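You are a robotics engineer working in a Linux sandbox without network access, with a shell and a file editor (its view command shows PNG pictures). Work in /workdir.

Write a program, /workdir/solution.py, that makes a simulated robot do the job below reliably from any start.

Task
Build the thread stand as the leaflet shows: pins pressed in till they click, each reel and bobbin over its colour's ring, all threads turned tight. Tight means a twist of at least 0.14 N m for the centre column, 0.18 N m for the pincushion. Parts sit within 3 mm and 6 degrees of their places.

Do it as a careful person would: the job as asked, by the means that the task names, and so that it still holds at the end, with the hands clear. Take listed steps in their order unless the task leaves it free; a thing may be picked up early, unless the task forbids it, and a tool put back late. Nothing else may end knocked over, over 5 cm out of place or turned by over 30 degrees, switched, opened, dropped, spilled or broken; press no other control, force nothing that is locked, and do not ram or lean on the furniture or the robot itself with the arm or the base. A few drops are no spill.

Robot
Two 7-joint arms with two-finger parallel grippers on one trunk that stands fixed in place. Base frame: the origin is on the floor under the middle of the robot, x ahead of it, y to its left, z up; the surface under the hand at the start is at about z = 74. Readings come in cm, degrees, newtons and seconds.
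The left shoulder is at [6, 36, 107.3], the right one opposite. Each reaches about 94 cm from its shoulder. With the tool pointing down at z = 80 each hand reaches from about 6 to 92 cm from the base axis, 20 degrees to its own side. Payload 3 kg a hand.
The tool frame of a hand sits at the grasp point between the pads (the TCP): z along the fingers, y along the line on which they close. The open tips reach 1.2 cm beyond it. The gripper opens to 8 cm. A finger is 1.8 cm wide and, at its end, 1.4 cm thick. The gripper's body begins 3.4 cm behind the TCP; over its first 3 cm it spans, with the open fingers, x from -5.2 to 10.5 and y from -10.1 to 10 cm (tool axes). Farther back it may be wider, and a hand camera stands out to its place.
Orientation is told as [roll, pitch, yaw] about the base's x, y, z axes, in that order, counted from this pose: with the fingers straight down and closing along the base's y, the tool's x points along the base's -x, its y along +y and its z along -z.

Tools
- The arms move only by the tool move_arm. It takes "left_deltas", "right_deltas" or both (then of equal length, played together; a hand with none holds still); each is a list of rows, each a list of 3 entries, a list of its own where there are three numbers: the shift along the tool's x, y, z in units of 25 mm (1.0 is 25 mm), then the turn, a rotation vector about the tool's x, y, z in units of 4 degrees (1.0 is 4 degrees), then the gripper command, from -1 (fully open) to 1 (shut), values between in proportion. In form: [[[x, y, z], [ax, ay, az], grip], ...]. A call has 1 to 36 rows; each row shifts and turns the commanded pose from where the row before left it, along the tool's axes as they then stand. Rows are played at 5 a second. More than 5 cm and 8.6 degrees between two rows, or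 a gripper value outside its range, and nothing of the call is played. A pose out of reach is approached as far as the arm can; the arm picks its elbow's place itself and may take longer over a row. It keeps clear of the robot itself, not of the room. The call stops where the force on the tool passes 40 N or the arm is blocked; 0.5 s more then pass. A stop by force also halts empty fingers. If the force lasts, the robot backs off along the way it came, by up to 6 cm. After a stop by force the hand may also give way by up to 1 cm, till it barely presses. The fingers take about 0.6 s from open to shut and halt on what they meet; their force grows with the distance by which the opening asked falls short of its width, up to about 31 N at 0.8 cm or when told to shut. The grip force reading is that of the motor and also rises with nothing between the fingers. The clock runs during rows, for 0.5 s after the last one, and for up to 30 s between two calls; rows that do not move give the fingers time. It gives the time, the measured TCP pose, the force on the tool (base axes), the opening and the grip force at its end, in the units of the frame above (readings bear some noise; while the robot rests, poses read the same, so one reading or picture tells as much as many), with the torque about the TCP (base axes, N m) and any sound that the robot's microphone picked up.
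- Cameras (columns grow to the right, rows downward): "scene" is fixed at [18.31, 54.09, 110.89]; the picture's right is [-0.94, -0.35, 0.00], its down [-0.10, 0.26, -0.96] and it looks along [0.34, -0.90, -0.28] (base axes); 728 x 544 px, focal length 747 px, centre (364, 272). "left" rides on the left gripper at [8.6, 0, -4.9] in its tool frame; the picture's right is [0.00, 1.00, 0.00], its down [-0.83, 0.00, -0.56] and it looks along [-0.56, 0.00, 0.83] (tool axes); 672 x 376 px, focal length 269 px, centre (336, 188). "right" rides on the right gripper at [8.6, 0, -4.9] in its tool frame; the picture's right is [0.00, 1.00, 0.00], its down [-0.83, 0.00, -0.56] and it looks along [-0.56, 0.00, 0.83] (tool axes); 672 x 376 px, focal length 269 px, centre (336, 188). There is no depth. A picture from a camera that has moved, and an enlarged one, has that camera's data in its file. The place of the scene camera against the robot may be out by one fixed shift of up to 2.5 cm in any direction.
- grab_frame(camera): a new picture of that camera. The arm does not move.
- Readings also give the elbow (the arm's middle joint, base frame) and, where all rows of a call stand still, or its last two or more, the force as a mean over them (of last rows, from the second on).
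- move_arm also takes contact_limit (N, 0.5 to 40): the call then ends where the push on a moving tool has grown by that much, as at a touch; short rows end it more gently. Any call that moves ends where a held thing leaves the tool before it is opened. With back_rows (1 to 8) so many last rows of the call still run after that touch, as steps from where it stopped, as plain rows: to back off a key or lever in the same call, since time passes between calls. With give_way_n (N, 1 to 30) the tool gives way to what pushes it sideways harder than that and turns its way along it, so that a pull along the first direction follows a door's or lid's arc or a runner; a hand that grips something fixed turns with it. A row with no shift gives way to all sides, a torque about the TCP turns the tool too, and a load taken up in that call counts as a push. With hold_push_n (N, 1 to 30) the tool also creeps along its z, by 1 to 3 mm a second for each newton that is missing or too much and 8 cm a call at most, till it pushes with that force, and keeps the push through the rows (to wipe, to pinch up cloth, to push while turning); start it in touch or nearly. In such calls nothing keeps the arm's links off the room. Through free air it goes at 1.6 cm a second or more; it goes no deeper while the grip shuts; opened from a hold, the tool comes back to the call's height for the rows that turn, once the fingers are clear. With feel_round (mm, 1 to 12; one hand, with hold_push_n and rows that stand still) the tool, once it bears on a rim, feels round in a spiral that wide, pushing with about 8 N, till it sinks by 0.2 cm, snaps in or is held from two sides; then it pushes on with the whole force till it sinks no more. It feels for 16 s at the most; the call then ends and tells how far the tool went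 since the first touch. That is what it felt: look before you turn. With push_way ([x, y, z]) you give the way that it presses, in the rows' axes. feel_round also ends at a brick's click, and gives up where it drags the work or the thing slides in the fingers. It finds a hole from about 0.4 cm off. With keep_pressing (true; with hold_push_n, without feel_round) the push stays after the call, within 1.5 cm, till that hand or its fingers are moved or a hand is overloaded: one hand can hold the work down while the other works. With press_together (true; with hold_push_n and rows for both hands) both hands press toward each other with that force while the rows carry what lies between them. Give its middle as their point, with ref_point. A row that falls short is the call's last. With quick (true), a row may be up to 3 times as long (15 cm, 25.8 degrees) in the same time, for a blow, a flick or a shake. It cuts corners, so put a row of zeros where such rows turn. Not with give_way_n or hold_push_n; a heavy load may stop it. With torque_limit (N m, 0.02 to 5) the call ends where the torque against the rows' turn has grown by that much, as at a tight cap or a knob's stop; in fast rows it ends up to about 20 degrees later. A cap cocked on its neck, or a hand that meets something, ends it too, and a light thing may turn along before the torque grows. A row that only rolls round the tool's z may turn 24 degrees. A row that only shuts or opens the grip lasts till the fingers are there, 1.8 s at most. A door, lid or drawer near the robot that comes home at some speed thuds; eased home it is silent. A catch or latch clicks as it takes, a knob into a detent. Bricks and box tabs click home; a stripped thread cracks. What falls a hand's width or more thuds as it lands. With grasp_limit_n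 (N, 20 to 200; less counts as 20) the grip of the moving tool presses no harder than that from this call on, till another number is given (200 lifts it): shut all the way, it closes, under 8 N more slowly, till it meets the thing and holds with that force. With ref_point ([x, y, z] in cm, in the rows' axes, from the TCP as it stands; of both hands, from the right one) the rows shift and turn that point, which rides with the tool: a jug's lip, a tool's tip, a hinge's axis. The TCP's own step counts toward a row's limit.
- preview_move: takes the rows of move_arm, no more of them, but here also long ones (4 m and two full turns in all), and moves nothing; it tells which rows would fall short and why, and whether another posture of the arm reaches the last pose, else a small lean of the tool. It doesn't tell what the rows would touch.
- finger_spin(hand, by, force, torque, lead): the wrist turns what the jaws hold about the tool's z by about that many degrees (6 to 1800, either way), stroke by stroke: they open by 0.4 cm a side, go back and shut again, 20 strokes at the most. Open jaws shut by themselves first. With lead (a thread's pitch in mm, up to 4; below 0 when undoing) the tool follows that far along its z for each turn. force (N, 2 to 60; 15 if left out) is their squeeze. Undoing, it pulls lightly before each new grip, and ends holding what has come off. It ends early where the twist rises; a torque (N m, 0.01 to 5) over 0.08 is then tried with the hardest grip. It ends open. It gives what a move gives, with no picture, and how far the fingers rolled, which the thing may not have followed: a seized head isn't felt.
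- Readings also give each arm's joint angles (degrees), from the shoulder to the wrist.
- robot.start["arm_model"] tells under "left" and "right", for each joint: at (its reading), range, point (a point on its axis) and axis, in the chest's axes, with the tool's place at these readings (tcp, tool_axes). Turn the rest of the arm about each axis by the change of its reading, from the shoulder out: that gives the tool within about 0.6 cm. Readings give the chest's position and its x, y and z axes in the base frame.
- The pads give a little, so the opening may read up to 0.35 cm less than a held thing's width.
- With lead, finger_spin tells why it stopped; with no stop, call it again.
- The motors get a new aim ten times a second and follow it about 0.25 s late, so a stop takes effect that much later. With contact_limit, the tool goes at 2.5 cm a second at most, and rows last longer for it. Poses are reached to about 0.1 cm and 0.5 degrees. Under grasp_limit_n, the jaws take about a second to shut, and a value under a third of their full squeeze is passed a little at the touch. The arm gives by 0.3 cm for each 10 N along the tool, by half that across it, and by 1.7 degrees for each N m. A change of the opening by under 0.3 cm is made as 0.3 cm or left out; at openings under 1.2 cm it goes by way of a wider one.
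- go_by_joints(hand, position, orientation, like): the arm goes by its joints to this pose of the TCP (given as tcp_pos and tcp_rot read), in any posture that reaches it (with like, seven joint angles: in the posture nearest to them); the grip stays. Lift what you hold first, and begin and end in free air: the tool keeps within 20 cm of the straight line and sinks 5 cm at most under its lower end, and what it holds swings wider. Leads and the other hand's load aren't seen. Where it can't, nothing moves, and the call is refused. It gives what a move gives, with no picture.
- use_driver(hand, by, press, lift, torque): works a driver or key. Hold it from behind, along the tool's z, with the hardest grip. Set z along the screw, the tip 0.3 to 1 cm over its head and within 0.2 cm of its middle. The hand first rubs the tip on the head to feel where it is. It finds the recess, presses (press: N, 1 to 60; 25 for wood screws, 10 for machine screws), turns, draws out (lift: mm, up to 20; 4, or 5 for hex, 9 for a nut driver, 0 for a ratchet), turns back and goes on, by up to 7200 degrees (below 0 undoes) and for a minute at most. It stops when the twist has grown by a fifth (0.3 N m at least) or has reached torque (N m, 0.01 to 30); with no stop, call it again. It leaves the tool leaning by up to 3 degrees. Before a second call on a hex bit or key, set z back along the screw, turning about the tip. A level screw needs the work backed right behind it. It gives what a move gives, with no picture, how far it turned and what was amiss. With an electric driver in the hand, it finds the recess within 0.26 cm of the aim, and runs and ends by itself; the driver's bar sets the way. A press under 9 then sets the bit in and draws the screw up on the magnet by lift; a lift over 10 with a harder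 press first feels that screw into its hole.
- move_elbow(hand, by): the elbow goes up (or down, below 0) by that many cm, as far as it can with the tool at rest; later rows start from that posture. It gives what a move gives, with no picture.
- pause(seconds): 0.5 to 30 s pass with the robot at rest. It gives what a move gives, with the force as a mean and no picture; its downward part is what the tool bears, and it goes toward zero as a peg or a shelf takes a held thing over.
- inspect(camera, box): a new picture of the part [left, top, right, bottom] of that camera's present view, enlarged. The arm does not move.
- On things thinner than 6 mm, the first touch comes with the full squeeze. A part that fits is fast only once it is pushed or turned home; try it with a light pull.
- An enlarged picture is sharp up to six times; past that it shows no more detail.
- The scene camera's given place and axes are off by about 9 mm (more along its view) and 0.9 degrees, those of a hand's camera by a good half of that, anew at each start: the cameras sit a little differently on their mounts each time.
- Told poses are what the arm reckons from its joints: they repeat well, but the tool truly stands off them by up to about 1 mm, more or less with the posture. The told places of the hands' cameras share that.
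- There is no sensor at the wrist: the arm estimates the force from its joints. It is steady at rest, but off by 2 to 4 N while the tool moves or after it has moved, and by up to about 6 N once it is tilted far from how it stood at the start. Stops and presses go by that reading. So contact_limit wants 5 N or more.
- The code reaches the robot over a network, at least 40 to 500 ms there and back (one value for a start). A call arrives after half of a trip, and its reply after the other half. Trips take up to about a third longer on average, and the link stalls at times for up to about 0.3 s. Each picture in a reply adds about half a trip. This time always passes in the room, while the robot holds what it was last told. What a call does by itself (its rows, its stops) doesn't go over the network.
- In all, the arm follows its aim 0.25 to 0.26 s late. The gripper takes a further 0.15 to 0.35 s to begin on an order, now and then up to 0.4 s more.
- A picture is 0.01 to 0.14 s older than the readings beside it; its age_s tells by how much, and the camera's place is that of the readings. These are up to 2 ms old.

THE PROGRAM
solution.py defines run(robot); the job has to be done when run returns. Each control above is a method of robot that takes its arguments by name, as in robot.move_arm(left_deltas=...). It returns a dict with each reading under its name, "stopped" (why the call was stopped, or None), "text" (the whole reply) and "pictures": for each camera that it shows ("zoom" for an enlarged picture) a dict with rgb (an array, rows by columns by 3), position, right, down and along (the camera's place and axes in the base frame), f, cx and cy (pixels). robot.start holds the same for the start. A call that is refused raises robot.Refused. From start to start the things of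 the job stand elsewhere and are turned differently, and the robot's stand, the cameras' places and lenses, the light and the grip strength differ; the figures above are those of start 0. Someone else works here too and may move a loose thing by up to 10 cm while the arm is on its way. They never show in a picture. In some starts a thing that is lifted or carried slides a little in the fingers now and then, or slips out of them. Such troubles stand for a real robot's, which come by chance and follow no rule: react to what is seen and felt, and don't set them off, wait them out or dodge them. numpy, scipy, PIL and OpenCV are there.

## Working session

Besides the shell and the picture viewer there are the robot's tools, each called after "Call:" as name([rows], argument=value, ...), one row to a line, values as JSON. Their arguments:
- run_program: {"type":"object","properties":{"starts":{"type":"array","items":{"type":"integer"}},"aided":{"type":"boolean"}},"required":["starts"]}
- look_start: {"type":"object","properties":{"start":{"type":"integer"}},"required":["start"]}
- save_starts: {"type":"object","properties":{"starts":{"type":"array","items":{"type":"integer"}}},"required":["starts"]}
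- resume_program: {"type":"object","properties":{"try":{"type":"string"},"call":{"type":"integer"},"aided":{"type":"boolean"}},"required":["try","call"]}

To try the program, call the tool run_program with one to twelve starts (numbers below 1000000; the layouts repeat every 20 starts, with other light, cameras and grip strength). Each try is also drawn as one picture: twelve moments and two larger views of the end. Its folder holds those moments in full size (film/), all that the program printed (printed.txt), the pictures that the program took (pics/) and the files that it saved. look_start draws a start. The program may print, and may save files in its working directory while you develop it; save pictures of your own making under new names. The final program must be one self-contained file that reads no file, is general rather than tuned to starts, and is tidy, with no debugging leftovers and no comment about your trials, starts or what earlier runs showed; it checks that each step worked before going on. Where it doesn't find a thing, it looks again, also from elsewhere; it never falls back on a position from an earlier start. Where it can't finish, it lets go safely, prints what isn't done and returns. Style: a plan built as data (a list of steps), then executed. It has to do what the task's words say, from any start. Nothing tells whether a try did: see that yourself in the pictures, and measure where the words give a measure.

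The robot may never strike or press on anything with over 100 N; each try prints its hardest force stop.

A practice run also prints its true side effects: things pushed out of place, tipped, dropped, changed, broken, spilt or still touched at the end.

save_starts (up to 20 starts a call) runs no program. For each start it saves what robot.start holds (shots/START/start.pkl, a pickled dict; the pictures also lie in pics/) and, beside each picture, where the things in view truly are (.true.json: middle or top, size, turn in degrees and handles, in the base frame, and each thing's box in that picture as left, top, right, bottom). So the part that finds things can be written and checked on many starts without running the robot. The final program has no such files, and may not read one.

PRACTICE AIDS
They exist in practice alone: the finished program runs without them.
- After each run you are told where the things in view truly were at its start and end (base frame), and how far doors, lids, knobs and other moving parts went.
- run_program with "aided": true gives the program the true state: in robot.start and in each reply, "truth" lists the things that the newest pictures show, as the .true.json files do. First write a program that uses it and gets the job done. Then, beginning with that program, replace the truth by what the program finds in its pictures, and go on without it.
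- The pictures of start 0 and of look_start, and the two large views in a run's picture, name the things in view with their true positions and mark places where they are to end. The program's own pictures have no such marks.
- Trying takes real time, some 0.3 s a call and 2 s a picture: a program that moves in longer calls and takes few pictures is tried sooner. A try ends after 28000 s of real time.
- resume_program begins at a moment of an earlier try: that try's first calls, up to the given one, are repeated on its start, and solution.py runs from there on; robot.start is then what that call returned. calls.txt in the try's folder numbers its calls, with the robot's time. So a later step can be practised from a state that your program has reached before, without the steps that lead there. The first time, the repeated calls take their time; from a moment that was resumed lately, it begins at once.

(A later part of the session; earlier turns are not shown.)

```bash
cd /workdir && cat src/00*.py; cat src/30_arm.py src/40_bench.py
```

```text
# ---------------------------------------------------------------- the arms

DOWN = turn("y", 180)
CAMERA = Pose((8.6, 0, -4.93), turn("y", -34.2) @ turn("z", 90))
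UPPER_ARM, FOREARM, ELBOW_OFFSET, WRIST_OFFSET, HAND_LENGTH = 31.6, 38.4, 8.25, 8.8, 20.7

# The hand in the tool's axes, as ranges of x, |y| and z. A finger's y counts from its pad.
FINGER = [((-0.9, 0.9), (0, 1.4), (-0.7, 1.2)), ((-1, 1), (0.2, 2.1), (-2, -0.7)), ((-1, 1), (0.5, 2.7), (-3.4, -2))]
BODY = [((-2.2, 2.2), (-10.3, 10.3), (-5, -3.3)), ((-2.8, 2.8), (-10.4, 10.4), (-10, -5)),
        ((-5.6, 0), (-1.8, 1.8), (-8.4, -4.2)), ((7.1, 11.4), (-1.6, 1.6), (-8.1, -4.4)), ((0, 9), (-1.2, 1.2), (-13, -6)),
        ((-6, 6), (-9.8, 9.8), (-17, -9.8)), ((-7, 7), (-7, 7), (-28, -17))]
PLENTY = 2.5


def finger_boxes(opening):
    return [(x, np.add(y, opening / 2), z) for x, y, z in FINGER]


def fingers_at(tool, opening):
    skin = np.vstack([lattice(*(spread(low + 0.15, high - 0.15, 0.4) for low, high in box)) for box in finger_boxes(opening)])
    return Thing("fingers", Solid(np.vstack([skin, skin * [1, -1, 1]]), 0.45), tool)


def hand_frame(yaw, tilt):
    """Fingers down, turned by yaw; a tilt above zero swings the camera up over the fingers."""
    return turn("z", yaw) @ DOWN @ turn("y", tilt)


def upright(tools):
    return tools.axis[..., 2] < -0.9995


def yaw_of(tool):
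    return bearing(tool.frame[..., 1]) - 90


def lowest(tools, boxes):
    corners = np.vstack([lattice(*box) for box in boxes])
    return tools.height + (tools.frame[..., 2, :] @ np.vstack([corners, corners * [1, -1, 1]]).T).min(-1)


def hand_room(tools, opening, cloud, load=None):
    """How far the hand and its load stay from the table and from the cloud's points, at each tool pose."""
    room = np.minimum(lowest(tools, BODY) - TABLE, PLENTY)
    room[lowest(tools, finger_boxes(opening)) < TABLE + 0.1] = 0
    boxes = np.float32(finger_boxes(opening) + BODY)
    for index in range(len(tools)):
        local = np.float32((cloud - tools.origin[index]) @ tools.frame[index])
        near = local[(np.abs(local - np.float32([2.5, 0, -10])) < np.float32([13, 13.5, 22])).all(1)]
        x, y, z = near[:, 0], np.abs(near[:, 1]), near[:, 2]
        for (x0, x1), (y0, y1), (z0, z1) in boxes:
            gaps = np.maximum(np.maximum(np.maximum(x0 - x, x - x1), np.maximum(y0 - y, y - y1)), np.maximum(z0 - z, z - z1))
            room[index] = gaps.min(initial=room[index])
        if load:
            inside = (local - load.pose.origin) @ load.pose.frame - load.shape.middle
            gaps = np.maximum(length(inside[:, :2]) - load.shape.radius, np.abs(inside[:, 2]) - load.shape.height / 2)
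            room[index] = min(gaps.min(initial=room[index]), tools[index].at(load.skin)[:, 2].min() - TABLE)
    return room


def way(start, end, stride, swing=0):
    """Poses from start to end, a stride apart at most; the tool swings about the vertical on the way."""
    swing = wrapped(yaw_of(end) - yaw_of(start), swing)
    shift, rest = end.origin - start.origin, spin_of(start.frame.T @ turn("z", -swing) @ end.frame)
    count = int(max(length(shift), (abs(swing) + length(rest)) / 2.6) / stride) + 1
    shares = np.arange(1, count + 1)[:, None] / count
    return Pose(start.origin + shares * shift, turn("z", shares[:, 0] * swing) @ start.frame @ spin(shares * rest))


def apart(first, second):
    """The distance and the angle between two poses."""
    return length(first.origin - second.origin), length(spin_of(first.frame.swapaxes(-1, -2) @ second.frame))


class Arm:
    """One arm with its gripper and camera. Its aim is the pose that was last commanded."""

    def __init__(self, robot, side):
        self.robot, self.side = robot, side
        model = robot.start["arm_model"][side]
        self.shoulder = np.add(robot.start["chest position"], model["point"][0])
        self.limits = np.array([(-150, 150), (-90, 90), (-90, 90), (37, 167), (-125, 125), (14, 165),
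                                np.add(model["range"][6], (12, -12))])
        self.home = Pose((38, 1.4 * self.shoulder[1], 108), DOWN)
        lens = robot.start["pictures"][side]
        self.focal, self.view = lens["f"], 2 * np.array([lens["cx"], lens["cy"]])
        self.mount, self.balance, self.calibrated = np.zeros(6), np.ones(3), False
        self.opening, self.load = 8.0, None
        self.read(robot.start)
        self.aim, self.lens_offset = self.pose, (self.pose @ CAMERA).origin - lens["position"]

    def read(self, reply):
        frame = Rotation.from_euler("xyz", reply[f"{self.side}_tcp_rot"], degrees=True).as_matrix() @ DOWN
        self.pose, self.width = Pose(reply[f"{self.side}_tcp_pos"], frame), reply[f"{self.side}_grip_width"]

    def call(self, control, **arguments):
        try:
            reply = getattr(self.robot, control)(**arguments)
        except self.robot.Refused as refusal:
            self.aim = self.pose
            raise Trouble(f"the {self.side} arm refuses: {refusal}") from refusal
        self.read(reply)
        distance, angle = apart(self.pose, self.aim)
        if distance > 0.25 or angle > 1.2:
            self.aim = self.pose
        return reply

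    def posture(self, tools):
        """The joint angles that reach each pose with the elbow up, and points along the forearm."""
        flange, approach = tools.at((0, 0, -HAND_LENGTH)) - self.shoulder, tools.axis
        upper, lower = np.hypot(UPPER_ARM, ELBOW_OFFSET), np.hypot(FOREARM, ELBOW_OFFSET)
        upper_skew, lower_skew = np.arctan2(ELBOW_OFFSET, UPPER_ARM), np.arctan2(ELBOW_OFFSET, FOREARM)
        forearm = outward = unit(flange * LEVEL)
        for _ in range(10):
            guide = np.where(upright(tools)[..., None], outward, forearm)
            sideways = unit(guide - dot(guide, approach)[..., None] * approach)
            wrist = flange - WRIST_OFFSET * sideways
            bend = np.arccos(np.clip((dot(wrist, wrist) - upper ** 2 - lower ** 2) / (2 * upper * lower), -1, 1))
            lean = (np.radians(angle_between(wrist, UP)) - upper_skew
                    - np.arctan2(lower * np.sin(bend), upper + lower * np.cos(bend)))
            elbow = bend + upper_skew + lower_skew
            forearm = unit(wrist * LEVEL) * np.sin(lean + elbow)[..., None] + UP * np.cos(lean + elbow)[..., None]
        hinge = np.cross(sideways, approach)
        joints = [bearing(wrist), np.degrees(lean), 0 * lean, np.degrees(elbow),
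                  angle_about(forearm, np.cross(UP, unit(wrist * LEVEL)), hinge), angle_about(hinge, forearm, approach),
                  wrapped(angle_about(approach, hinge, tools.frame[..., 1]), self.limits[6].mean())]
        return np.stack(joints, -1), np.stack([self.shoulder + wrist - back * forearm for back in (0, 8, 16)], -2)

    def ease(self, tools, cloud):
        """By how many degrees the joints keep inside their limits; below zero if the forearm meets something."""
        joints, forearm = self.posture(tools)
        joints[..., 5] += 30 * upright(tools)  # An upright hand passes the straight wrist without a flip.
        margin = np.minimum(joints - self.limits[:, 0], self.limits[:, 1] - joints).min(-1)
        gaps = np.minimum(cKDTree(cloud).query(forearm, distance_upper_bound=10)[0], forearm[..., 2] - TABLE)
        return np.where(gaps.min(-1) > 8.5, margin, -90)

    def play(self, poses, openings=None, **options):
        """Commands the poses, a row each; gives the last reply."""
        grips = 1 - np.broadcast_to(self.opening if openings is None else openings, len(poses)) / 4
        for first in range(0, len(poses), 36):
            rows = []
            for index in range(first, min(first + 36, len(poses))):
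                step, self.aim = self.aim.inverse() @ poses[index], poses[index]
                rows.append([(step.origin / 2.5).tolist(), (spin_of(step.frame) / 4).tolist(), float(grips[index])])
            self.opening = 4 * (1 - rows[-1][2])
            reply = self.call("move_arm", **{f"{self.side}_deltas": rows}, **options)
            if reply["stopped"] or apart(self.pose, poses[index])[0] > 1.5:
                break
        if self.load and (reply["stopped"] or self.width < 0.15):
            self.call("pause", seconds=0.8)
            if self.width < 0.15:
                raise Slipped(self.unload())
        return reply

    def held(self):
        """The load at its pose in the room."""
        return self.load.posed(self.pose @ self.load.pose)

    def unload(self):
        part, self.load = self.held(), None
        return part

    def rest(self, rows, **options):
        return self.play(joined([self.aim] * rows), **options)

    def grip(self, opening):
        self.opening = opening
        self.rest(3)

    def glide(self, goal, stride=0.6, **options):
        """A short straight move that ends at rest."""
        return self.play(joined([way(self.aim, goal, stride), goal, goal]), **options)

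    def settle(self, goal):
        """Glides to the goal and takes out what the joints' friction leaves of the way."""
        self.glide(goal)
        for _ in range(3):
            miss = (goal.origin - self.pose.origin) * LEVEL
            if length(miss) < 0.05:
                break
            self.glide(self.aim.shifted(0.8 * miss))

    def sweep(self, start, end, stride):
        """A way on which the wrist goes round the shoulder, so that the joints stay between their values at its ends."""
        ends = joined([start, end])
        joints, wrists = self.posture(ends)[0], ends.at((0, 0, -HAND_LENGTH)) - self.shoulder
        poses = joined([start, way(start, end, stride / 8, np.diff(joints[:, 0] - joints[:, 6])[0])])
        radii, bearings = (np.linspace(*values, len(poses)) for values in (length(wrists * LEVEL), bearing(wrists)))
        wrists = self.shoulder + radii[:, None] * turn("z", bearings)[..., 0]
        poses = poses.shifted((wrists - poses.at((0, 0, -HAND_LENGTH))) * LEVEL)
        distances, angles = apart(poses[:-1], poses[1:])
        progress = np.cumsum(np.maximum(distances, angles / 2.6))
        marks = spread(0, progress[-1], stride)[1:-1]
        return joined([poses[1 + np.searchsorted(progress, marks)], end])

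    def crossings(self, start, end, stride):
        """A sweep from start to end, and then one for which the hand is first set upright."""
        yield self.sweep(start, end, stride)
        first, second = (Pose(pose.origin - HAND_LENGTH * pose.axis * LEVEL, hand_frame(yaw_of(pose), 0)) for pose in (start, end))
        yield joined(self.sweep(*leg, stride) for leg in ((start, first), (first, second), (second, end)))

    def route(self, goal, cloud, opening):
        """The lowest clear way up, across and down to the goal, as these three legs."""
        slack = min(0, self.ease(self.aim, cloud)) - 6
        for height in min(self.aim.height, goal.height) + np.arange(0, 32, 1.2):
            start, end = (pose.raised(max(0, height - pose.height)) for pose in (self.aim, goal))
            for across in self.crossings(start, end, 1.5):
                poses = joined([start, across])
                if (self.ease(poses, cloud).min() > slack and np.abs(np.diff(self.posture(poses)[0], axis=0)).max() < 40
                        and all(hand_room(poses, width, cloud, self.load).min() > 0.9 for width in {opening, self.opening})):
                    return way(self.aim, start, 1.2), across[(len(across) - 1) % 2::2], way(end, goal, 1.2)
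        raise Trouble(f"the {self.side} arm finds no clear way")

    def travel(self, goal, cloud, opening=None):
        """Goes to the goal; the fingers change to the new opening once they are clear."""
        opening = self.opening if opening is None else opening
        for _ in range(2):
            up, across, down = self.route(goal, cloud, opening)
            poses = joined([up, up[-1], across, across[-1], down, goal, goal, goal])
            reply = self.play(poses, np.where(np.arange(len(poses)) <= len(up), self.opening, opening))
            distance, angle = apart(self.pose, goal)
            if distance < 0.5 and angle < 2.5:
                return
            if reply["stopped"]:
                self.glide(self.aim.raised(2))
                raise Trouble(f"the {self.side} arm was stopped: {reply['stopped']}")
            self.untangle()
        raise Trouble(f"the {self.side} arm falls short of its goal")

    def untangle(self):
        """Brings the joints back into the posture that the plans count on, high over the bench."""
        self.glide(self.aim.raised(max(0, 100 - self.aim.height)), 2)
        outward = unit((self.aim.origin - self.shoulder) * LEVEL)
        goal = Pose(self.shoulder + 48 * outward, hand_frame(bearing(outward), 0))
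        self.call("go_by_joints", hand=self.side, position=goal.origin.tolist(),
                  orientation=[0, 0, float(bearing(outward))], like=self.posture(goal)[0].tolist())

    def picture(self, points=None):
        """A picture of the whole view, or enlarged round these points."""
        if points is None:
            shot = self.robot.grab_frame(camera=self.side)["pictures"][self.side]
        else:
            local = (self.pose @ CAMERA).inverse().at(points)
            pixels = self.view / 2 + self.focal * local[:, :2] / np.maximum(local[:, 2:], 2)
            size = self.view * np.clip(((np.ptp(pixels, axis=0) + 40) / self.view).max(), 0.25, 1)
            corner = np.clip((pixels.min(0) + pixels.max(0) - size) / 2, 0, self.view - size)
            box = [int(value) for value in (*corner, *(corner + size))]
            shot = self.robot.inspect(camera=self.side, box=box)["pictures"]["zoom"]
        shot = dict(shot, position=shot["position"] + self.lens_offset)
        return Picture(shot, self.mount, self.balance, fingers_at(self.pose, self.width))


# ---------------------------------------------------------------- the bench

SLIDE, SLIDE_AND_TURN = ways((0.5, 0.5, 0)), ways((0.5, 0.5, 0), (0, 0, 5))
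FOUND, GONE = 0.42, 0.22


def standing(pose):
    return pose.axis[2] > 0.95


def stances(shape):
    """The frames in which a turned shape can rest, the likeliest first: standing, lying and on its head."""
    slant = {PIN: 95.5, THIMBLE: 95, CUSHION: 77}.get(shape, 90)
    lying = turn("z", np.arange(0, 180 if shape.reversible else 360, 12 if shape.size > 2 else 20)) @ turn("y", slant)
    upright_frame, inverted = np.eye(3), turn("y", 180)
    special = {COLUMN: [lying, upright_frame], PIN: [lying, turn("z", np.arange(0, 360, 12)) @ turn("y", 60)],
               DISH: [upright_frame, inverted]}
    return special.get(shape, [upright_frame, lying] + [inverted] * (not shape.reversible))


def stud_end_settled(column, pictures):
    """The lying column, turned end for end if its stud shows better at the other end."""
    other = column.posed(column.pose @ Pose((0, 0, 8.5), turn("x", 180)))
    here, there = (judge(Thing(column.name, STUD, one.pose @ Pose((0, 0, 8.8))), pictures).edges for one in (column, other))
    return other if there > max(here + 0.1, 0.15) else column


class Bench:
    """What is where. Riders keep their pose on the base or on the rack; fixed ones can't shift on it."""

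    def __init__(self, parts):
        fittings = [Thing("base", BASE), Thing("rack", RACK), Thing("leaflet", LEAFLET), Thing("stud", STUD),
                    Thing("peg", PEG), Thing("next job", NEXT_JOB)]
        self.things = {thing.name: thing for thing in fittings + parts}
        self.riders = {"stud": ("base", Pose((*CENTRE, DECK))), "peg": ("base", Pose((*PEG_PLACE, DECK)))}
        self.fixed = {"stud", "peg"}
        self.last_seen, self.visited = {}, []

    def __getitem__(self, name):
        return self.things[name]

    def put(self, thing):
        self.things[thing.name] = thing
        for name, (carrier, pose) in self.riders.items():
            if carrier == thing.name:
                self.things[name] = self[name].posed(thing.pose and thing.pose @ pose)
        if thing.pose is not None:
            self.last_seen[thing.name] = thing.centre
            if isinstance(thing.shape, Turned) and thing.centre[2] < TABLE + 5:
                self.visited.append(thing.centre[:2])

    def mount(self, name, carrier, pose):
        self.riders[name] = carrier, pose
        self.put(self[carrier])
        self.last_seen[name] = self[name].centre

    def forget(self, name):
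        self.riders.pop(name, None)
        self.put(self[name].posed(None))

    def known(self):
        return [thing for thing in self.things.values() if thing.pose is not None]

    def lost(self):
        return [name for name, thing in self.things.items() if thing.pose is None and name not in self.riders]

    def loose(self):
        return [thing for thing in self.known() if isinstance(thing.shape, Turned) and thing.name not in self.riders]

    def copy(self):
        twin = Bench([])
        twin.things, twin.riders, twin.visited = dict(self.things), dict(self.riders), list(self.visited)
        return twin

    def cloud(self, *without):
        return np.vstack([np.zeros((1, 3))] + [thing.skin for thing in self.known() if thing.name not in without])

    def cover(self, pictures, *extra):
        for picture in pictures:
            picture.cover([*(thing for thing in self.known() if thing.shape is not NEXT_JOB), *extra])

    def over_deck(self, points):
        return (np.abs(self["base"].pose.inverse().at(points)[..., :2]) < (9.5, 6.6)).all(-1)

    def free_holes(self, carrier, places, height):
        poses = [self[carrier].pose @ Pose((*place, height - PIN_FOOT)) for place in places]
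        pins = [thing.pose.origin for thing in self.known() if thing.shape is PIN]
        return [pose for pose in poses if all(length((pose.origin - pin) * LEVEL) > 1 for pin in pins)]

    def perches(self, shape):
        """The poses in which the shape may stick in a hole, or hang on a pin, a stud or the peg."""
        if shape is PIN:
            holes = self.free_holes("rack", RACK_HOLES, RACK_TOP) + self.free_holes("base", RINGS.values(), DECK)
            return [hole.raised(np.array([0, 0.3, 0.6])) for hole in holes]
        spindles = [thing for thing in self.known() if thing.name in self.riders and thing.shape in (PIN, STUD, PEG, COLUMN)]
        return [thing.pose.raised(spread(PIN_FOOT * (thing.shape is PIN), thing.shape.height, 0.3)) for thing in spindles]

    def trials(self, thing, centre, reach):
        """Sets of poses in which to look for the thing, the likeliest first, each with its coarseness and freedom."""
        shape = thing.shape
        if isinstance(shape, Board):
            yaws = {BASE: np.arange(0, 360, 7.5), RACK: np.arange(-90, 90, 6), LEAFLET: np.arange(-30, 31, 2.5)}[shape]
            coarseness = 1.0 if shape is LEAFLET else 0.75
            freedom = ways((1, 1, 0.02 if shape is RACK else 0.5), (0, 0, 5))
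            yield resting(shape, around(centre, reach, coarseness), turn("z", yaws), TABLE), coarseness, freedom
            return
        perches = [poses for poses in self.perches(shape) if length(poses.origin[0, :2] - centre[:2]) < reach]
        if perches and thing.name in self.last_seen:
            yield joined(perches), 0.3, ways((0.1, 0.1, 0.4), (2, 2, 0))
        coarseness = 0.3 if shape is PIN else float(np.clip(0.3 * shape.size, 0.35, 0.7))
        places, others = around(centre, reach, coarseness), cKDTree(self.cloud(thing.name))
        on_deck = self.over_deck(np.insert(places, 2, TABLE, 1))
        for frames in stances(shape):
            for floor, spots in ((TABLE, places[~on_deck]), (TABLE + DECK, places[on_deck])):
                poses = resting(shape, spots, frames, floor)
                gaps = others.query(poses.at(shape.middle), distance_upper_bound=3)[0]
                freedom = SLIDE if frames.ndim == 2 else ways((0.5, 0.5, 0.1), (2, 2, 5))
                yield poses[gaps > 0.3 * min(shape.radius, 1.5)], coarseness, freedom

    def seek(self, name, pictures, centre, reach):
        """Searches the pictures for the thing within reach of the centre; tells whether it was found."""
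        self.forget(name)
        self.cover(pictures)
        best, to_beat = None, FOUND
        for poses, coarseness, freedom in self.trials(self[name], centre, reach):
            found, score = search(self[name], poses, pictures, coarseness, freedom)
            if score > to_beat:
                best, to_beat = found, score + 0.05
            if to_beat > 0.65:
                break
        if best is None:
            return False
        if isinstance(best.shape, Board):
            best = best.posed(Pose(np.append(best.pose.origin[:2], TABLE), best.pose.frame))
        if best.shape is COLUMN and not standing(best.pose):
            best = stud_end_settled(best, pictures)
        self.put(best)
        return True

    def refit(self, name, pictures, reach=1.0):
        """Corrects the thing's pose by the pictures; tells whether they show it near its known place."""
        thing = self[name]
        lying = isinstance(thing.shape, Board) or abs(thing.pose.axis[2]) < 0.95
        shifts = Pose(np.insert(around(np.zeros(3), reach, 0.25), 2, 0, 1))
        turns = [thing.pose.turned(turn("z", angle), thing.centre) for angle in ((-6, -3, 0, 3, 6) if lying else (0,))]
        poses = joined(shifts @ pose for pose in turns)
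        found, score = search(thing, poses, pictures, 0.3, SLIDE_AND_TURN if lying else SLIDE, 2)
        if score < 0.75 * FOUND:
            return False
        self.put(stud_end_settled(found, pictures) if found.shape is COLUMN and lying else found)
        return True

    def missing(self, picture):
        """The names of the loose things that the picture should show but doesn't."""
        near = [thing for thing in [*self.loose(), self["rack"]] if length(thing.centre - picture.eye) < 32]
        matches = [(thing.name, judge(thing, [picture])) for thing in near]
        doubtful = [name for name, match in matches if match.shown > 0.75 and merit(match) < GONE]
        return [name for name in doubtful if not self.refit(name, [picture])]

    def track_stand(self, picture):
        """Corrects the base's pose by its rings and by what is fixed on it; tells whether it is there."""
        base, riders = self["base"], sorted(self.fixed)
        self.put(fit(base, [picture], ways((0.3, 0.3, 0), (0, 0, 0.3)), (0.4, 0.2, 0.1, 0.05), [self[name] for name in riders]))
        edges, _, shown = np.array([judge(self[name], [picture]) for name in ["base"] + riders]).T
        weights = np.append(5, np.ones(len(riders)))
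        there = weights @ shown < 0.5 or weights @ (edges * np.maximum(shown, ENOUGH)) > 0.3 * weights @ shown
        if not there:
            self.put(base)
        return there

    def free_spots(self, part):
        """Places on the table, among those where things have stood, with room to set the part down; best first."""
        visited = np.array(self.visited)
        places = lattice(*(spread(low, high, 1.5) for low, high in zip(visited.min(0), visited.max(0))))
        places = places[Delaunay(visited, qhull_options="QJ").find_simplex(places) >= 0]
        cloud = self.cloud(part.name)
        room = cKDTree(cloud[:, :2]).query(places)[0] - part.shape.radius
        cost = length(places - part.centre[:2]) + length(places - self["base"].centre[:2]) - 5 * np.minimum(room, 6)
        spots = []
        for index in np.argsort(cost):
            if room[index] > 1.8 and all(length(places[index] - spot) > 7 for spot in spots):
                spots.append(places[index])
        return [np.append(spot, TABLE) for spot in spots[:8]]cat: 'src/00*.py': No such file or directory
```

```bash
cd /workdir && cat src/50_planner.py src/60_job.py
```

```text
# ---------------------------------------------------------------- choosing grips

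# Where the TCP goes on a part's axis when it stands, where it may go when it lies, how far beside
# the axis, the opening that clears the part, and the range of widths that tell it is held.
Grip = namedtuple("Grip", "top sides offsets opening widths")

# Where a part is to go: its pose there, how far above that it meets its pin or hole,
# the gaps that it may drop, and the most that the hand may slant against it.
Goal = namedtuple("Goal", "pose lead gaps steepest", defaults=[180])
Transfer = namedtuple("Transfer", "cost arm part goal pick")

SLANTS = [0] + [sign * size for size in (12, 22, 32, 45, 55, 65, 78, 90, 105, 120, 135) for sign in (1, -1)]
AZIMUTHS = Pose(frame=turn("z", np.arange(0, 360, 10)))
HOVER = 4.0


def roll_of(tools):
    return np.abs(angle_between(tools.frame[..., 1], UP) - 90)


def cost_of(transfer):
    return transfer.cost if transfer else np.inf


def holds(part, grip):
    """The ways to hold the part: how awkward, the hand's slant to its axis, the tool poses, and its pose in the tool."""
    pose, lean = part.pose, angle_between(part.pose.axis, UP)
    ends = [Pose(pose.origin, turn("z", bearing(pose.axis)) @ turn("y", lean))]
    if part.shape.reversible and lean > 45:
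        ends = ends[:int(lean < 135)] + [ends[0] @ Pose(part.shape.height * UP, turn("x", 180))]
    floor = part.skin[:, 2].min()
    for end in ends:
        if 20 < lean < 160:
            spots = [(0.3 * index + rise, height, rise) for index, height in enumerate(grip.sides) for rise in (0, 0.6)]
        else:
            spots = [(0, grip.top if standing(end) else part.shape.height - grip.top, 0)]
        for (effort, height, rise), offset, slant in product(spots, grip.offsets, SLANTS):
            tools = end @ AZIMUTHS @ Pose((0, offset, height), hand_frame(0, slant))
            level = tools[np.argmin(roll_of(tools) + tools.axis[:, 2])]
            level = level.raised(max(rise, floor + 0.17 - lowest(level, finger_boxes(grip.opening))))
            load = level.inverse() @ end
            tools = end @ AZIMUTHS @ load.inverse()
            tools = tools[(roll_of(tools) < 22) & (tools.axis[:, 2] < -0.6)]
            if len(tools) and hand_room(level[None], grip.opening, part.skin)[0] > 0.15:
                yield effort, slant, tools, load


class Planner:
    """Chooses the arm, the slant and the turn of the hand for moving a part. It shuns poses that have failed."""

    def __init__(self, bench, arms, grips):
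        self.bench, self.arms, self.grips, self.shunned = bench, arms, grips, []

    def costs(self, tools, opening, cloud, rise, target):
        """For each arm and tool pose, what speaks against coming down to it from that rise with the target in sight."""
        cloud = cloud[cloud[:, 2] > lowest(tools, finger_boxes(opening) + BODY).min(initial=np.inf) - 0.1]
        ease = np.array([np.minimum(arm.ease(tools, cloud), arm.ease(tools.raised(rise), cloud)) for arm in self.arms])
        room = np.where((ease > 0).any(0), PLENTY, 0)
        for height in spread(0, rise, 2):
            open_ones = np.flatnonzero(room > 0.2)
            room[open_ones] = np.minimum(room[open_ones], hand_room(tools[open_ones].raised(height), opening, cloud))
        rays = target + unit(tools.raised(rise).at(CAMERA.origin) - target)[:, None] * np.arange(2.5, 12, 0.5)[:, None]
        blind = cKDTree(cloud).query(rays, distance_upper_bound=1)[0].min(1) < 0.8
        costs = 1.5 / (0.2 + np.maximum(room, 0)) + 8 / (5 + np.clip(ease, 0, 45)) + 1.2 * blind + roll_of(tools) / 12
        for pose in self.shunned:
            distance, angle = apart(tools, pose)
            costs = costs + 2 * ((distance < 2) & (angle < 25))
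        return np.where((room > 0.2) & (ease > 0), costs, np.inf)

    def placings(self, load, goal, grip, cloud):
        """The ways to put the load at the goal: tool poses, their gaps, and their cost for each arm."""
        tools = goal.pose @ AZIMUTHS @ load.inverse()
        tools = tools[(roll_of(tools) < 5) & (tools.axis[:, 2] < -0.25)]
        target = goal.pose.origin + goal.lead * UP
        costs = [self.costs(tools.raised(gap), grip.opening, cloud, goal.lead + 1.2 - gap, target) + 2 * gap for gap in goal.gaps]
        return joined(tools.raised(gap) for gap in goal.gaps), np.repeat(goal.gaps, len(tools)), np.hstack(costs)

    def placing(self, arm, goal):
        """The best tool pose and gap for putting the arm's load at the goal, or None."""
        places, gaps, costs = self.placings(arm.load.pose, goal, self.grips[arm.load.name], self.bench.cloud())
        costs = costs[self.arms.index(arm)] + np.abs(wrapped(yaw_of(arm.aim) - yaw_of(places))) / 500
        if costs.min(initial=np.inf) < np.inf:
            return places[costs.argmin()], gaps[costs.argmin()]

    def picks(self, part, grip, *ignored):
        """The feasible holds on the part, each with its cost for each arm and tool pose."""
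        cloud, idle = self.bench.cloud(part.name, *ignored), np.array([[0], [6]])
        picks = [(effort + idle + self.costs(tools, grip.opening, cloud, HOVER, part.centre), slant, tools, load)
                 for effort, slant, tools, load in holds(part, grip)]
        return [pick for pick in picks if pick[0].min() < np.inf]

    def transfer(self, part, grip, goal, picks=None):
        """The best way to move the part to the goal in one grip, or None."""
        cloud, best = self.bench.cloud(part.name), None
        ideal = 90 if not standing(goal.pose) else 0 if standing(part.pose) else 45
        picks = self.picks(part, grip) if picks is None else picks
        picks = [(costs + abs(abs(slant) - ideal) / 20 + (slant != ideal == 0), tools, load)
                 for costs, slant, tools, load in picks if abs(slant) <= goal.steepest]
        for pick_costs, tools, load in sorted(picks, key=lambda pick: pick[0].min()):
            if pick_costs.min() + 0.8 > cost_of(best):
                break
            places, _, place_costs = self.placings(load, goal, grip, cloud)
            swings = np.abs(wrapped(yaw_of(tools)[:, None] - yaw_of(places))) / 500
            total = pick_costs[:, :, None] + place_costs[:, None, :] + swings
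            if total.min(initial=np.inf) < cost_of(best):
                arm, pick, _ = np.unravel_index(total.argmin(), total.shape)
                best = Transfer(total.min(), self.arms[arm], part.posed(tools[pick] @ load), goal, tools[pick])
        return best

    def stops(self, part):
        """Goals at which the part can be put down on its way: those where it stands, and those where it lies."""
        spots, cloud = self.bench.free_spots(part), cKDTree(self.bench.cloud(part.name)[:, :2])
        if part.shape is PIN:
            uprights = [Goal(hole, PIN_FOOT, (0.1,)) for hole in self.bench.free_holes("rack", RACK_HOLES, RACK_TOP)]
        else:
            uprights = [Goal(Pose(spot), 0, (0, 0.25)) for spot in spots]
        beds = [resting(part.shape, spot[None, :2], turn("z", heading) @ turn("y", 90), TABLE)[0]
                for spot in spots for heading in (0, 50, -50, 100) if not standing(part.pose)]
        return uprights, [Goal(bed, 0, (0.1, 0.5)) for bed in beds if cloud.query(bed.at(part.shape.skin)[:, :2])[0].min() > 1.5]

    def relay(self, part, grip, onward):
        """The transfer to the best stop on the way, or None; onward tells the cost of going on with the part standing there."""
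        picks, (uprights, beds) = self.picks(part, grip), self.stops(part)
        best, best_cost, patience = None, np.inf, 6
        for stop in uprights + beds:
            first, there = self.transfer(part, grip, stop, picks), part.posed(stop.pose)
            if cost_of(first) + 2 < best_cost:
                if standing(stop.pose):
                    cost = first.cost + onward(there)
                else:
                    again = self.picks(there, grip)
                    cost = first.cost + 3 + min(cost_of(self.transfer(there, grip, upright, again)) for upright in uprights[:3])
                best, best_cost = (first, cost) if cost < best_cost else (best, best_cost)
            patience -= best is not None
            if best_cost < 6.5 or patience < 0:
                break
        return best

    def onward(self, grip, goal):
        return lambda part: cost_of(self.transfer(part, grip, goal))

    def next_move(self, part, goal):
        """The transfer that takes the part to its goal or nearer to it, or else takes a neighbour out of its way."""
        grip = self.grips[part.name]
        move = self.transfer(part, grip, goal) or self.relay(part, grip, self.onward(grip, goal))
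        for neighbour in sorted(self.bench.loose(), key=lambda thing: length(thing.centre - part.centre))[1:4]:
            if not move and neighbour.name in self.grips and self.picks(part, grip, neighbour.name):
                move = self.relay(neighbour, self.grips[neighbour.name], lambda there: max(0, 18 - length(there.centre - part.centre)))
        if not move:
            raise Trouble(f"no grip on the {part.name} leads to its place")
        return move

    def viewpoint(self, arm, target, distance, yaw, tilt):
        """The free pose, nearest to the one wished for, from which the arm's camera looks at the target."""
        changes = lattice([0, 4, 8, 14, 22], np.arange(-180, 180, 20), [0, -10, 10, -20, 20, -35, -50])
        changes = changes[np.argsort(np.abs(changes) @ [1 / 4, 1 / 25, 1 / 10], kind="stable")]
        hands = Pose(frame=hand_frame(yaw + changes[:, 1], tilt + changes[:, 2]))
        cameras = hands @ CAMERA
        tools = hands.shifted(target - (distance + changes[:, :1]) * cameras.axis - cameras.origin)
        cloud = self.bench.cloud()
        for index in np.flatnonzero((arm.ease(tools, cloud) > 6) & (tools.height > TABLE + 10) & (cameras.axis[:, 2] < -0.45)):
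            if hand_room(tools[index:index + 1], arm.opening, cloud)[0] > 2:
                return tools[index]
        raise Trouble(f"the {arm.side} arm finds no place to look from")


# ---------------------------------------------------------------- the job

# A part, how it is gripped, its seat on the base (place and height), the height at which it meets
# its pin, stud or hole, how it is finished there, and for a thread the torque in N m.
Step = namedtuple("Step", "part shape grip place height entry finish torque", defaults=[None])

COLUMN_GRIP = Grip(8.7, (5.8, 4.3, 2.8), (0,), 4.4, (1.9, 3.5))
PIN_GRIP = Grip(6.6, (4.5, 3.0, 6.0), (0,), 1.8, (0.2, 0.8))
REEL_GRIP = Grip(3.8, (3.2, 2.1), (0,), 4.4, (2.6, 3.5))
BOBBIN_GRIP = Grip(1.4, (1.2, 0.6), (0,), 3.3, (1.6, 2.4))
THIMBLE_GRIP = Grip(2.4, (1.9, 1.2), (0,), 2.9, (1.0, 2.0))
DISH_GRIP = Grip(2.05, (2.05,), (4.6, -4.6), 2.2, (0.2, 0.8))
CUSHION_GRIP = Grip(3.2, (3.0,), (0,), 5.4, (2.4, 4.5))
PIN_TIP, COLUMN_TIP = DECK - PIN_FOOT + PIN.height, DECK + COLUMN.height

PLAN = [
    Step("centre column", COLUMN, COLUMN_GRIP, CENTRE, DECK, DECK + STUD.height, "screw", 0.25),
    *[Step(f"pin for the {colour} ring", PIN, PIN_GRIP, place, DECK - PIN_FOOT, DECK, "click") for colour, place in RINGS.items()],
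    *[Step(f"{colour} reel", reel_shape(colour), REEL_GRIP, place, 2.5, PIN_TIP, "rest") for colour, place in RINGS.items()],
    *[Step(f"{colour} bobbin", bobbin_shape(colour), BOBBIN_GRIP, place, 6.7, PIN_TIP, "rest") for colour, place in RINGS.items()],
    Step("thimble", THIMBLE, THIMBLE_GRIP, PEG_PLACE, DECK, DECK + PEG.height, "rest"),
    Step("button dish", DISH, DISH_GRIP, CENTRE, 10.7, COLUMN_TIP, "rest"),
    Step("pincushion", CUSHION, CUSHION_GRIP, CENTRE, 11.2, COLUMN_TIP, "screw", 0.3),
]

# For each way of finishing: the gaps that the part may drop, and the most that the hand may slant.
FINISHES = {"rest": ((0.1, 0.5, 0.9), 65), "click": ((0,), 12), "screw": ((0,), 0)}
# Looks over the bench before anything is known, as TCP place, yaw and tilt.
FIRST_LOOKS = [((41, -36, 107), 0, 0), ((41, -4, 107), 0, 0), ((48, -22, 107), 0, 15), ((44, -48, 107), 25, -5)]
# Closer looks, as a place on the table seen from the rack, distance and tilt.
CLOSER_LOOKS = [((-11, y), 27, 30) for y in (5, -18, -41)] + [((7, y), 30, 15) for y in (-41, -18, 5)]
# Steps aside, along and across the hand, with which a part that stops at the mouth feels for its way in.
HOPS = [(0.2, 0), (-0.2, 0), (0, 0.2), (0, -0.2), (0.42, 0), (-0.42, 0)]
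THREAD_PITCH = 1.25
ATTEMPTS = 10


class Job:
    """Carries out the steps, checking each one."""

    def __init__(self, robot):
        self.arms = [Arm(robot, "right"), Arm(robot, "left")]
        self.bench = Bench([Thing(step.part, step.shape) for step in PLAN])
        self.grips = {step.part: step.grip for step in PLAN}
        self.planner = Planner(self.bench, self.arms, self.grips)

    # ------------------------------------------------------------ looking

    def look(self, points=None):
        picture = self.arm.picture(points)
        self.bench.cover([picture], *([self.arm.held()] if self.arm.load else []))
        return picture

    def look_at(self, target, distance, yaw, tilt, points=None):
        self.arm.travel(self.planner.viewpoint(self.arm, target, distance, yaw, tilt), self.bench.cloud())
        return self.look(points)

    def closer_looks(self, yaw=0):
        rack = self.bench["rack"].pose
        return [self.look_at(rack.at((*place, 0)), distance, yaw, tilt) for place, distance, tilt in CLOSER_LOOKS]

    def calibrate_camera(self, earlier=()):
        """Finds the mount error and the colour cast of the working arm's camera."""
        base, arm = self.bench["base"], self.arm
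        heading = bearing(base.centre - arm.shoulder)
        pictures = [*earlier] + [self.look_at(base.centre, distance, heading + yaw, tilt, base.skin)
                                 for distance, yaw, tilt in ((20, -75, -5), (27, 0, 15), (20, 75, -5))]
        self.bench.cover(pictures)
        showing = [picture for picture in pictures if picture.shows(base.skin, "base").mean() > 0.5]
        arm.mount, base = calibrate(base, showing)
        if judge(base, showing).edges < 0.6:
            raise Trouble("the base's rings don't match from one picture to the next")
        arm.balance = colour_balance(base, pictures)
        for picture in pictures:
            picture.remount(arm.mount)
            picture.rebalance(arm.balance)
        self.bench.put(base)
        return pictures

    def survey(self):
        """Finds the base, the rack, the leaflet and the parts."""
        bench, pictures = self.bench, []
        for arm in self.arms:
            arm.glide(arm.aim.raised(max(0, 106 - arm.aim.height)), 3)
        self.use(self.arms[0])
        for place, yaw, tilt in FIRST_LOOKS:
            self.arm.travel(Pose(place, hand_frame(yaw, tilt)), bench.cloud(), 0)
            pictures.append(self.look())
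            if (len(pictures) > 1 and bench.seek("base", pictures, np.array([58, -22]), 36)
                    and bench.seek("rack", pictures, bench["base"].centre, 40)
                    and bench.seek("leaflet", pictures, bench["rack"].pose.at((25, -22, 0)), 22)):
                break
        else:
            raise Trouble("the base, the rack and the leaflet are not all in sight")
        bench.put(bench["next job"].posed(bench["rack"].pose))
        pictures = self.calibrate_camera(pictures + self.closer_looks())
        bench.refit("leaflet", pictures, 2)
        if not bench.refit("rack", pictures, 2):
            raise Trouble("the rack is not where it first seemed to be")
        pins = [step.part for step in PLAN if step.shape is PIN]
        for name, hole in zip(pins, RACK_HOLES):
            bench.mount(name, "rack", Pose((*hole, RACK_TOP - PIN_FOOT)))
        self.seek_everywhere(pictures)
        self.use(self.arms[1])
        self.calibrate_camera()

    def seek_everywhere(self, pictures):
        for name in sorted(self.bench.lost(), key=lambda name: -self.bench[name].shape.size):
            self.bench.seek(name, pictures, self.bench["rack"].pose.at((0, -18, 0)), 44)

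    def seek_near(self, name):
        """Looks for a thing round its last place, from more and more sides."""
        bench, pictures = self.bench, []
        target = np.append(bench.last_seen[name][:2], TABLE)
        heading = bearing(target - self.arm.shoulder)
        for distance, yaw, tilt in ((28, 0, 20), (28, 70, 5), (28, -70, 5)):
            pictures.append(self.look_at(target, distance, heading + yaw, tilt))
            if len(pictures) > 1 and bench.seek(name, pictures, target, 15):
                return

    def find_lost(self, needed):
        """Looks for all things whose places are not known; the needed one and the large ones have to turn up."""
        bench = self.bench
        for name in bench.lost():
            if name in bench.last_seen:
                self.seek_near(name)
        for yaw in (35, -35):
            if bench.lost() and not {"base", "rack"} & {*bench.lost()}:
                self.use(self.arms[0])
                self.seek_everywhere(self.closer_looks(yaw))
        for name in {needed, "base", "rack"} & {*bench.lost()}:
            raise Trouble(f"the {name} is nowhere in sight")

    def catch_up(self, names, picture):
        """Searches the picture for the things that have left their places, and says so."""
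        for name in names:
            self.bench.forget(name)
        for name in names:
            self.bench.seek(name, [picture], self.bench.last_seen[name], 12)
        if names:
            raise Trouble(f"not in the expected place: {', '.join(names)}")

    def use(self, arm):
        """Makes this arm the working one, with the other out of its way."""
        for other in self.arms:
            if other is not arm and apart(other.pose, other.home)[0] > 5:
                other.travel(other.home, self.bench.cloud())
        self.arm = arm

    # ------------------------------------------------------------ handling

    def pick(self, transfer):
        self.use(transfer.arm)
        arm, bench, name, tool = self.arm, self.bench, transfer.part.name, transfer.pick
        grip = self.grips[name]
        arm.travel(tool.raised(HOVER), bench.cloud(), grip.opening)
        picture = self.look()
        carrier = bench.riders.pop(name, [None])[0]
        bench.put(transfer.part)
        if not bench.refit(name, [picture]):
            self.catch_up([carrier] * (carrier == "rack" and not bench.refit("rack", [picture])) + [name], picture)
        self.catch_up(bench.missing(picture), picture)
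        part = bench[name]
        tool = part.pose @ transfer.part.pose.inverse() @ tool
        if apart(part.pose, transfer.part.pose)[1] > 12 or hand_room(tool[None], grip.opening, bench.cloud(name))[0] < 0.1:
            raise Trouble(f"the {name} lies otherwise than the grip was planned for")
        arm.glide(tool.raised(HOVER))
        arm.glide(tool, contact_limit=10)
        if apart(arm.pose, tool)[0] > 0.4:
            self.planner.shunned.append(tool)
            raise Trouble(f"the fingers don't get down to the {name}")
        arm.grip(0)
        if not grip.widths[0] < arm.width < grip.widths[1]:
            arm.grip(grip.opening)
            self.planner.shunned.append(tool)
            raise Trouble(f"the fingers missed the {name}")
        held = arm.pose.inverse() @ part.pose
        arm.load = part.posed(held.shifted((0, (tool.inverse() @ part.pose).origin[1] - held.origin[1], 0)))
        bench.forget(name)

    def tool_for(self, pose):
        """The tool pose, turned as little as can be, that brings the load's foot and axis to this pose."""
        held = self.arm.held().pose
        rotation = spin(unit(np.cross(held.axis, pose.axis)) * angle_between(held.axis, pose.axis))
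        return self.arm.pose.turned(rotation, held.origin).shifted(pose.origin - held.origin)

    def measure_load(self, picture):
        """Corrects the load's pose in the fingers, where it may have slid or swung."""
        arm = self.arm
        tool, held = arm.pose, arm.held()
        steady = fit(held, [picture], ways((0.2, 0.2, 0), frame=tool.frame), (0.3, 0.15, 0.08, 0.05))
        slips = lattice(spread(-0.9, 0.9, 0.3), spread(-0.3, 1.5, 0.3), spread(-20, 20, 4))
        poses = tool @ Pose(np.insert(slips[:, :2], 1, 0, 1), turn("y", slips[:, 2])) @ arm.load.pose
        slid, score = search(held, poses, [picture], 0.3, ways((0.3, 0.2, 0.3), (0.3, 4, 0.3), tool.frame), 2)
        steady_score = merit(judge(steady, [picture]))
        print("   load", (tool.inverse() @ steady.pose).origin, steady_score, (tool.inverse() @ slid.pose).origin, (tool.inverse() @ slid.pose).axis, score)
        if max(score, steady_score) > GONE:
            margin = 0.12 if length(steady.centre - held.centre) < 0.25 else 0
            arm.load = held.posed(tool.inverse() @ (slid if score > steady_score + margin else steady).pose)

    def line_up(self, goal):
        """Brings the load just over its goal, seeing both in one picture; gives the goal as it is seen now."""
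        arm, bench = self.arm, self.bench
        on_base, mounted = bench["base"].pose.inverse() @ goal.pose, bench.over_deck(goal.pose.origin)
        for _ in range(4):
            picture = self.look(np.vstack([arm.held().skin, goal.pose.at(circle(3, goal.lead, 8))]))
            self.measure_load(picture)
            if mounted:
                if not bench.track_stand(picture):
                    bench.forget("base")
                    raise Trouble("the base is not where it was")
                goal = goal._replace(pose=bench["base"].pose @ on_base)
            tool = self.tool_for(goal.pose.raised(goal.lead + 0.5))
            shift, angle = length((tool.origin - arm.pose.origin) * LEVEL), apart(tool, arm.pose)[1]
            if shift < 0.35 and angle < 3:
                break
            arm.glide(self.tool_for(goal.pose.raised(goal.lead + 1.2)))
        arm.settle(tool)
        return goal

    def above(self, goal):
        """How far the load's foot is above its goal."""
        return self.arm.held().pose.height - goal.pose.height

    def lower(self, goal, gap):
        """Lowers the load till it touches something or is that gap above its goal; tells whether it is past the mouth."""
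        self.arm.glide(self.arm.aim.raised(gap - self.above(goal)), 0.2, contact_limit=7)
        return self.above(goal) < max(goal.lead - 0.35, gap + 0.25)

    def engage(self, goal, gap):
        """Gets the load onto its pin or into its hole; gives the goal as it was last seen."""
        arm = self.arm
        goal = self.line_up(goal)
        if self.lower(goal, gap):
            return goal
        # The touch tells the load's depth in the camera's line of sight, which the picture left open.
        error, sight = self.above(goal) - goal.lead, arm.load.centre - CAMERA.origin
        if 0.1 < error < 1.6:
            arm.load = arm.load.posed(arm.load.pose.shifted(-error * sight / (arm.pose.frame @ sight)[2]))
        arm.glide(arm.aim.raised(goal.lead + 1.2 - self.above(goal)))
        goal = self.line_up(goal)
        start, sides = arm.aim, turn("z", yaw_of(arm.aim))[:, :2]
        for hop in [(0, 0)] + HOPS:
            arm.glide(arm.aim.raised(start.height - arm.aim.height))
            arm.settle(start.shifted(sides @ hop))
            if self.lower(goal, gap):
                return goal
        arm.glide(arm.aim.raised(1.5))
        raise Trouble(f"the {arm.load.name} doesn't go in")

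    def let_go(self):
        part = self.arm.unload()
        self.bench.put(part)
        self.arm.grip(self.grips[part.name].opening)

    def carry(self, goal, place, gap):
        """Takes the load to just over its goal."""
        self.arm.travel(place.raised(goal.lead + 1.2 - gap), self.bench.cloud())

    def set_down(self, *wished):
        """Puts the load down on the way, at the goal wished for or else wherever there is room."""
        arm = self.arm
        name = arm.load.name
        for goal in chain(wished, *self.planner.stops(arm.held())):
            if placing := self.planner.placing(arm, goal):
                break
        else:
            raise Trouble(f"there is no place to put the {name} down")
        place, gap = placing
        self.carry(goal, place, gap)
        if standing(goal.pose):
            self.engage(goal, gap - 0.1)
        else:
            arm.glide(place, 0.2, contact_limit=7)
        self.let_go()
        if standing(goal.pose):
            self.bench.put(self.bench[name].posed(goal.pose))

    # ------------------------------------------------------------ finishing

    def rest(self, step, goal, gap):
        for _ in range(2):
            if self.above(goal) > gap + 0.25:
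                self.lower(goal, gap)
        self.let_go()

    def click(self, step, goal, gap):
        arm = self.arm
        if not any("snap" in arm.rest(8, hold_push_n=force)["text"] for force in (20, 25, 30)):
            arm.glide(arm.aim.raised(0.4 - self.above(goal)), 0.1)
            if not arm.glide(arm.aim.raised(1.6), 0.1, contact_limit=7)["stopped"]:
                raise Trouble(f"the {step.part} doesn't click")
        self.let_go()

    def screw(self, step, goal, gap):
        arm = self.arm
        self.bench.put(arm.unload().posed(goal.pose))
        for _ in range(5):
            reply = arm.call("finger_spin", hand=arm.side, by=720, force=20, torque=step.torque, lead=THREAD_PITCH)
            arm.opening = arm.width
            if reply["stopped"]:
                break
        arm.grip(step.grip.opening)

    def seat(self, step):
        return Goal(self.bench["base"].pose @ Pose((*step.place, step.height)), step.entry - step.height, *FINISHES[step.finish])

    def early_move(self, step):
        """A transfer that gets the step's part out of a place where the stand would wall it in; or None."""
        later = Planner(self.bench.copy(), self.arms, self.grips)
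        for earlier in PLAN[:PLAN.index(step)]:
            later.bench.mount(earlier.part, "base", Pose((*earlier.place, earlier.height)))
        part = self.bench[step.part]
        cost_now, cost_later = (min((pick[0].min() for pick in planner.picks(part, step.grip)), default=np.inf)
                                for planner in (self.planner, later))
        if cost_later > max(cost_now + 1, 3):
            return self.planner.relay(part, step.grip, later.onward(step.grip, self.seat(step)))

    def is_seated(self, step):
        """Whether a picture from above the hand's last place shows the part on its seat."""
        arm, bench = self.arm, self.bench
        goal = self.seat(step)
        bench.put(bench[step.part].posed(goal.pose))
        arm.glide(arm.aim.raised(3.5), 1)
        picture = self.look(np.vstack([bench[step.part].skin, goal.pose.at(circle(3, 0, 8))]))
        bench.track_stand(picture)
        part = bench[step.part].posed(self.seat(step).pose)
        seen = fit(part, [picture], ways((0.02, 0.02, 0.3)), (0.3, 0.15, 0.06))
        print("seated?", judge(seen, [picture]), seen.centre - part.centre)
        return merit(judge(seen, [picture])) > 0.3 and length(seen.centre - part.centre) < 0.3

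    def attempt(self, step):
        """Moves the part to its seat, or one stop nearer to it; tells whether it is seated."""
        bench = self.bench
        if not self.arm.load:
            self.find_lost(step.part)
            goal = self.seat(step)
            transfer = self.planner.next_move(bench[step.part], goal)
            self.pick(transfer)
            if transfer.goal is not goal:
                self.set_down(transfer.goal)
                return False
        if bench["base"].pose is None:
            self.seek_near("base")
        goal = self.seat(step)
        placing = self.arm.load.name == step.part and self.planner.placing(self.arm, goal)
        if not placing:
            self.set_down()
            return False
        place, gap = placing
        self.carry(goal, place, gap)
        goal = self.engage(goal, gap)
        getattr(self, step.finish)(step, goal, gap)
        if not self.is_seated(step):
            print("NOT SEATED")
        bench.mount(step.part, "base", Pose((*step.place, step.height)))
        if step.finish != "rest":
            bench.fixed.add(step.part)
        return True

    def carry_out(self, step):
        for _ in range(ATTEMPTS):
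            try:
                if self.attempt(step):
                    return
            except Slipped as slip:
                print(slip)
                self.bench.last_seen[slip.part.name] = slip.part.centre
            except Trouble as trouble:
                print(f"{step.part}: {trouble}")
        raise Trouble(f"the {step.part} could not be fitted")


def run(robot):
    job = Job(robot)
    job.survey()
    job.find_lost(PLAN[0].part)
    for step in PLAN:
        if job.bench[step.part] in job.bench.loose() and (transfer := job.early_move(step)):
            job.pick(transfer)
            job.set_down(transfer.goal)
    for step in PLAN:
        job.carry_out(step)
    job.arm.travel(job.arm.home, job.bench.cloud())
```

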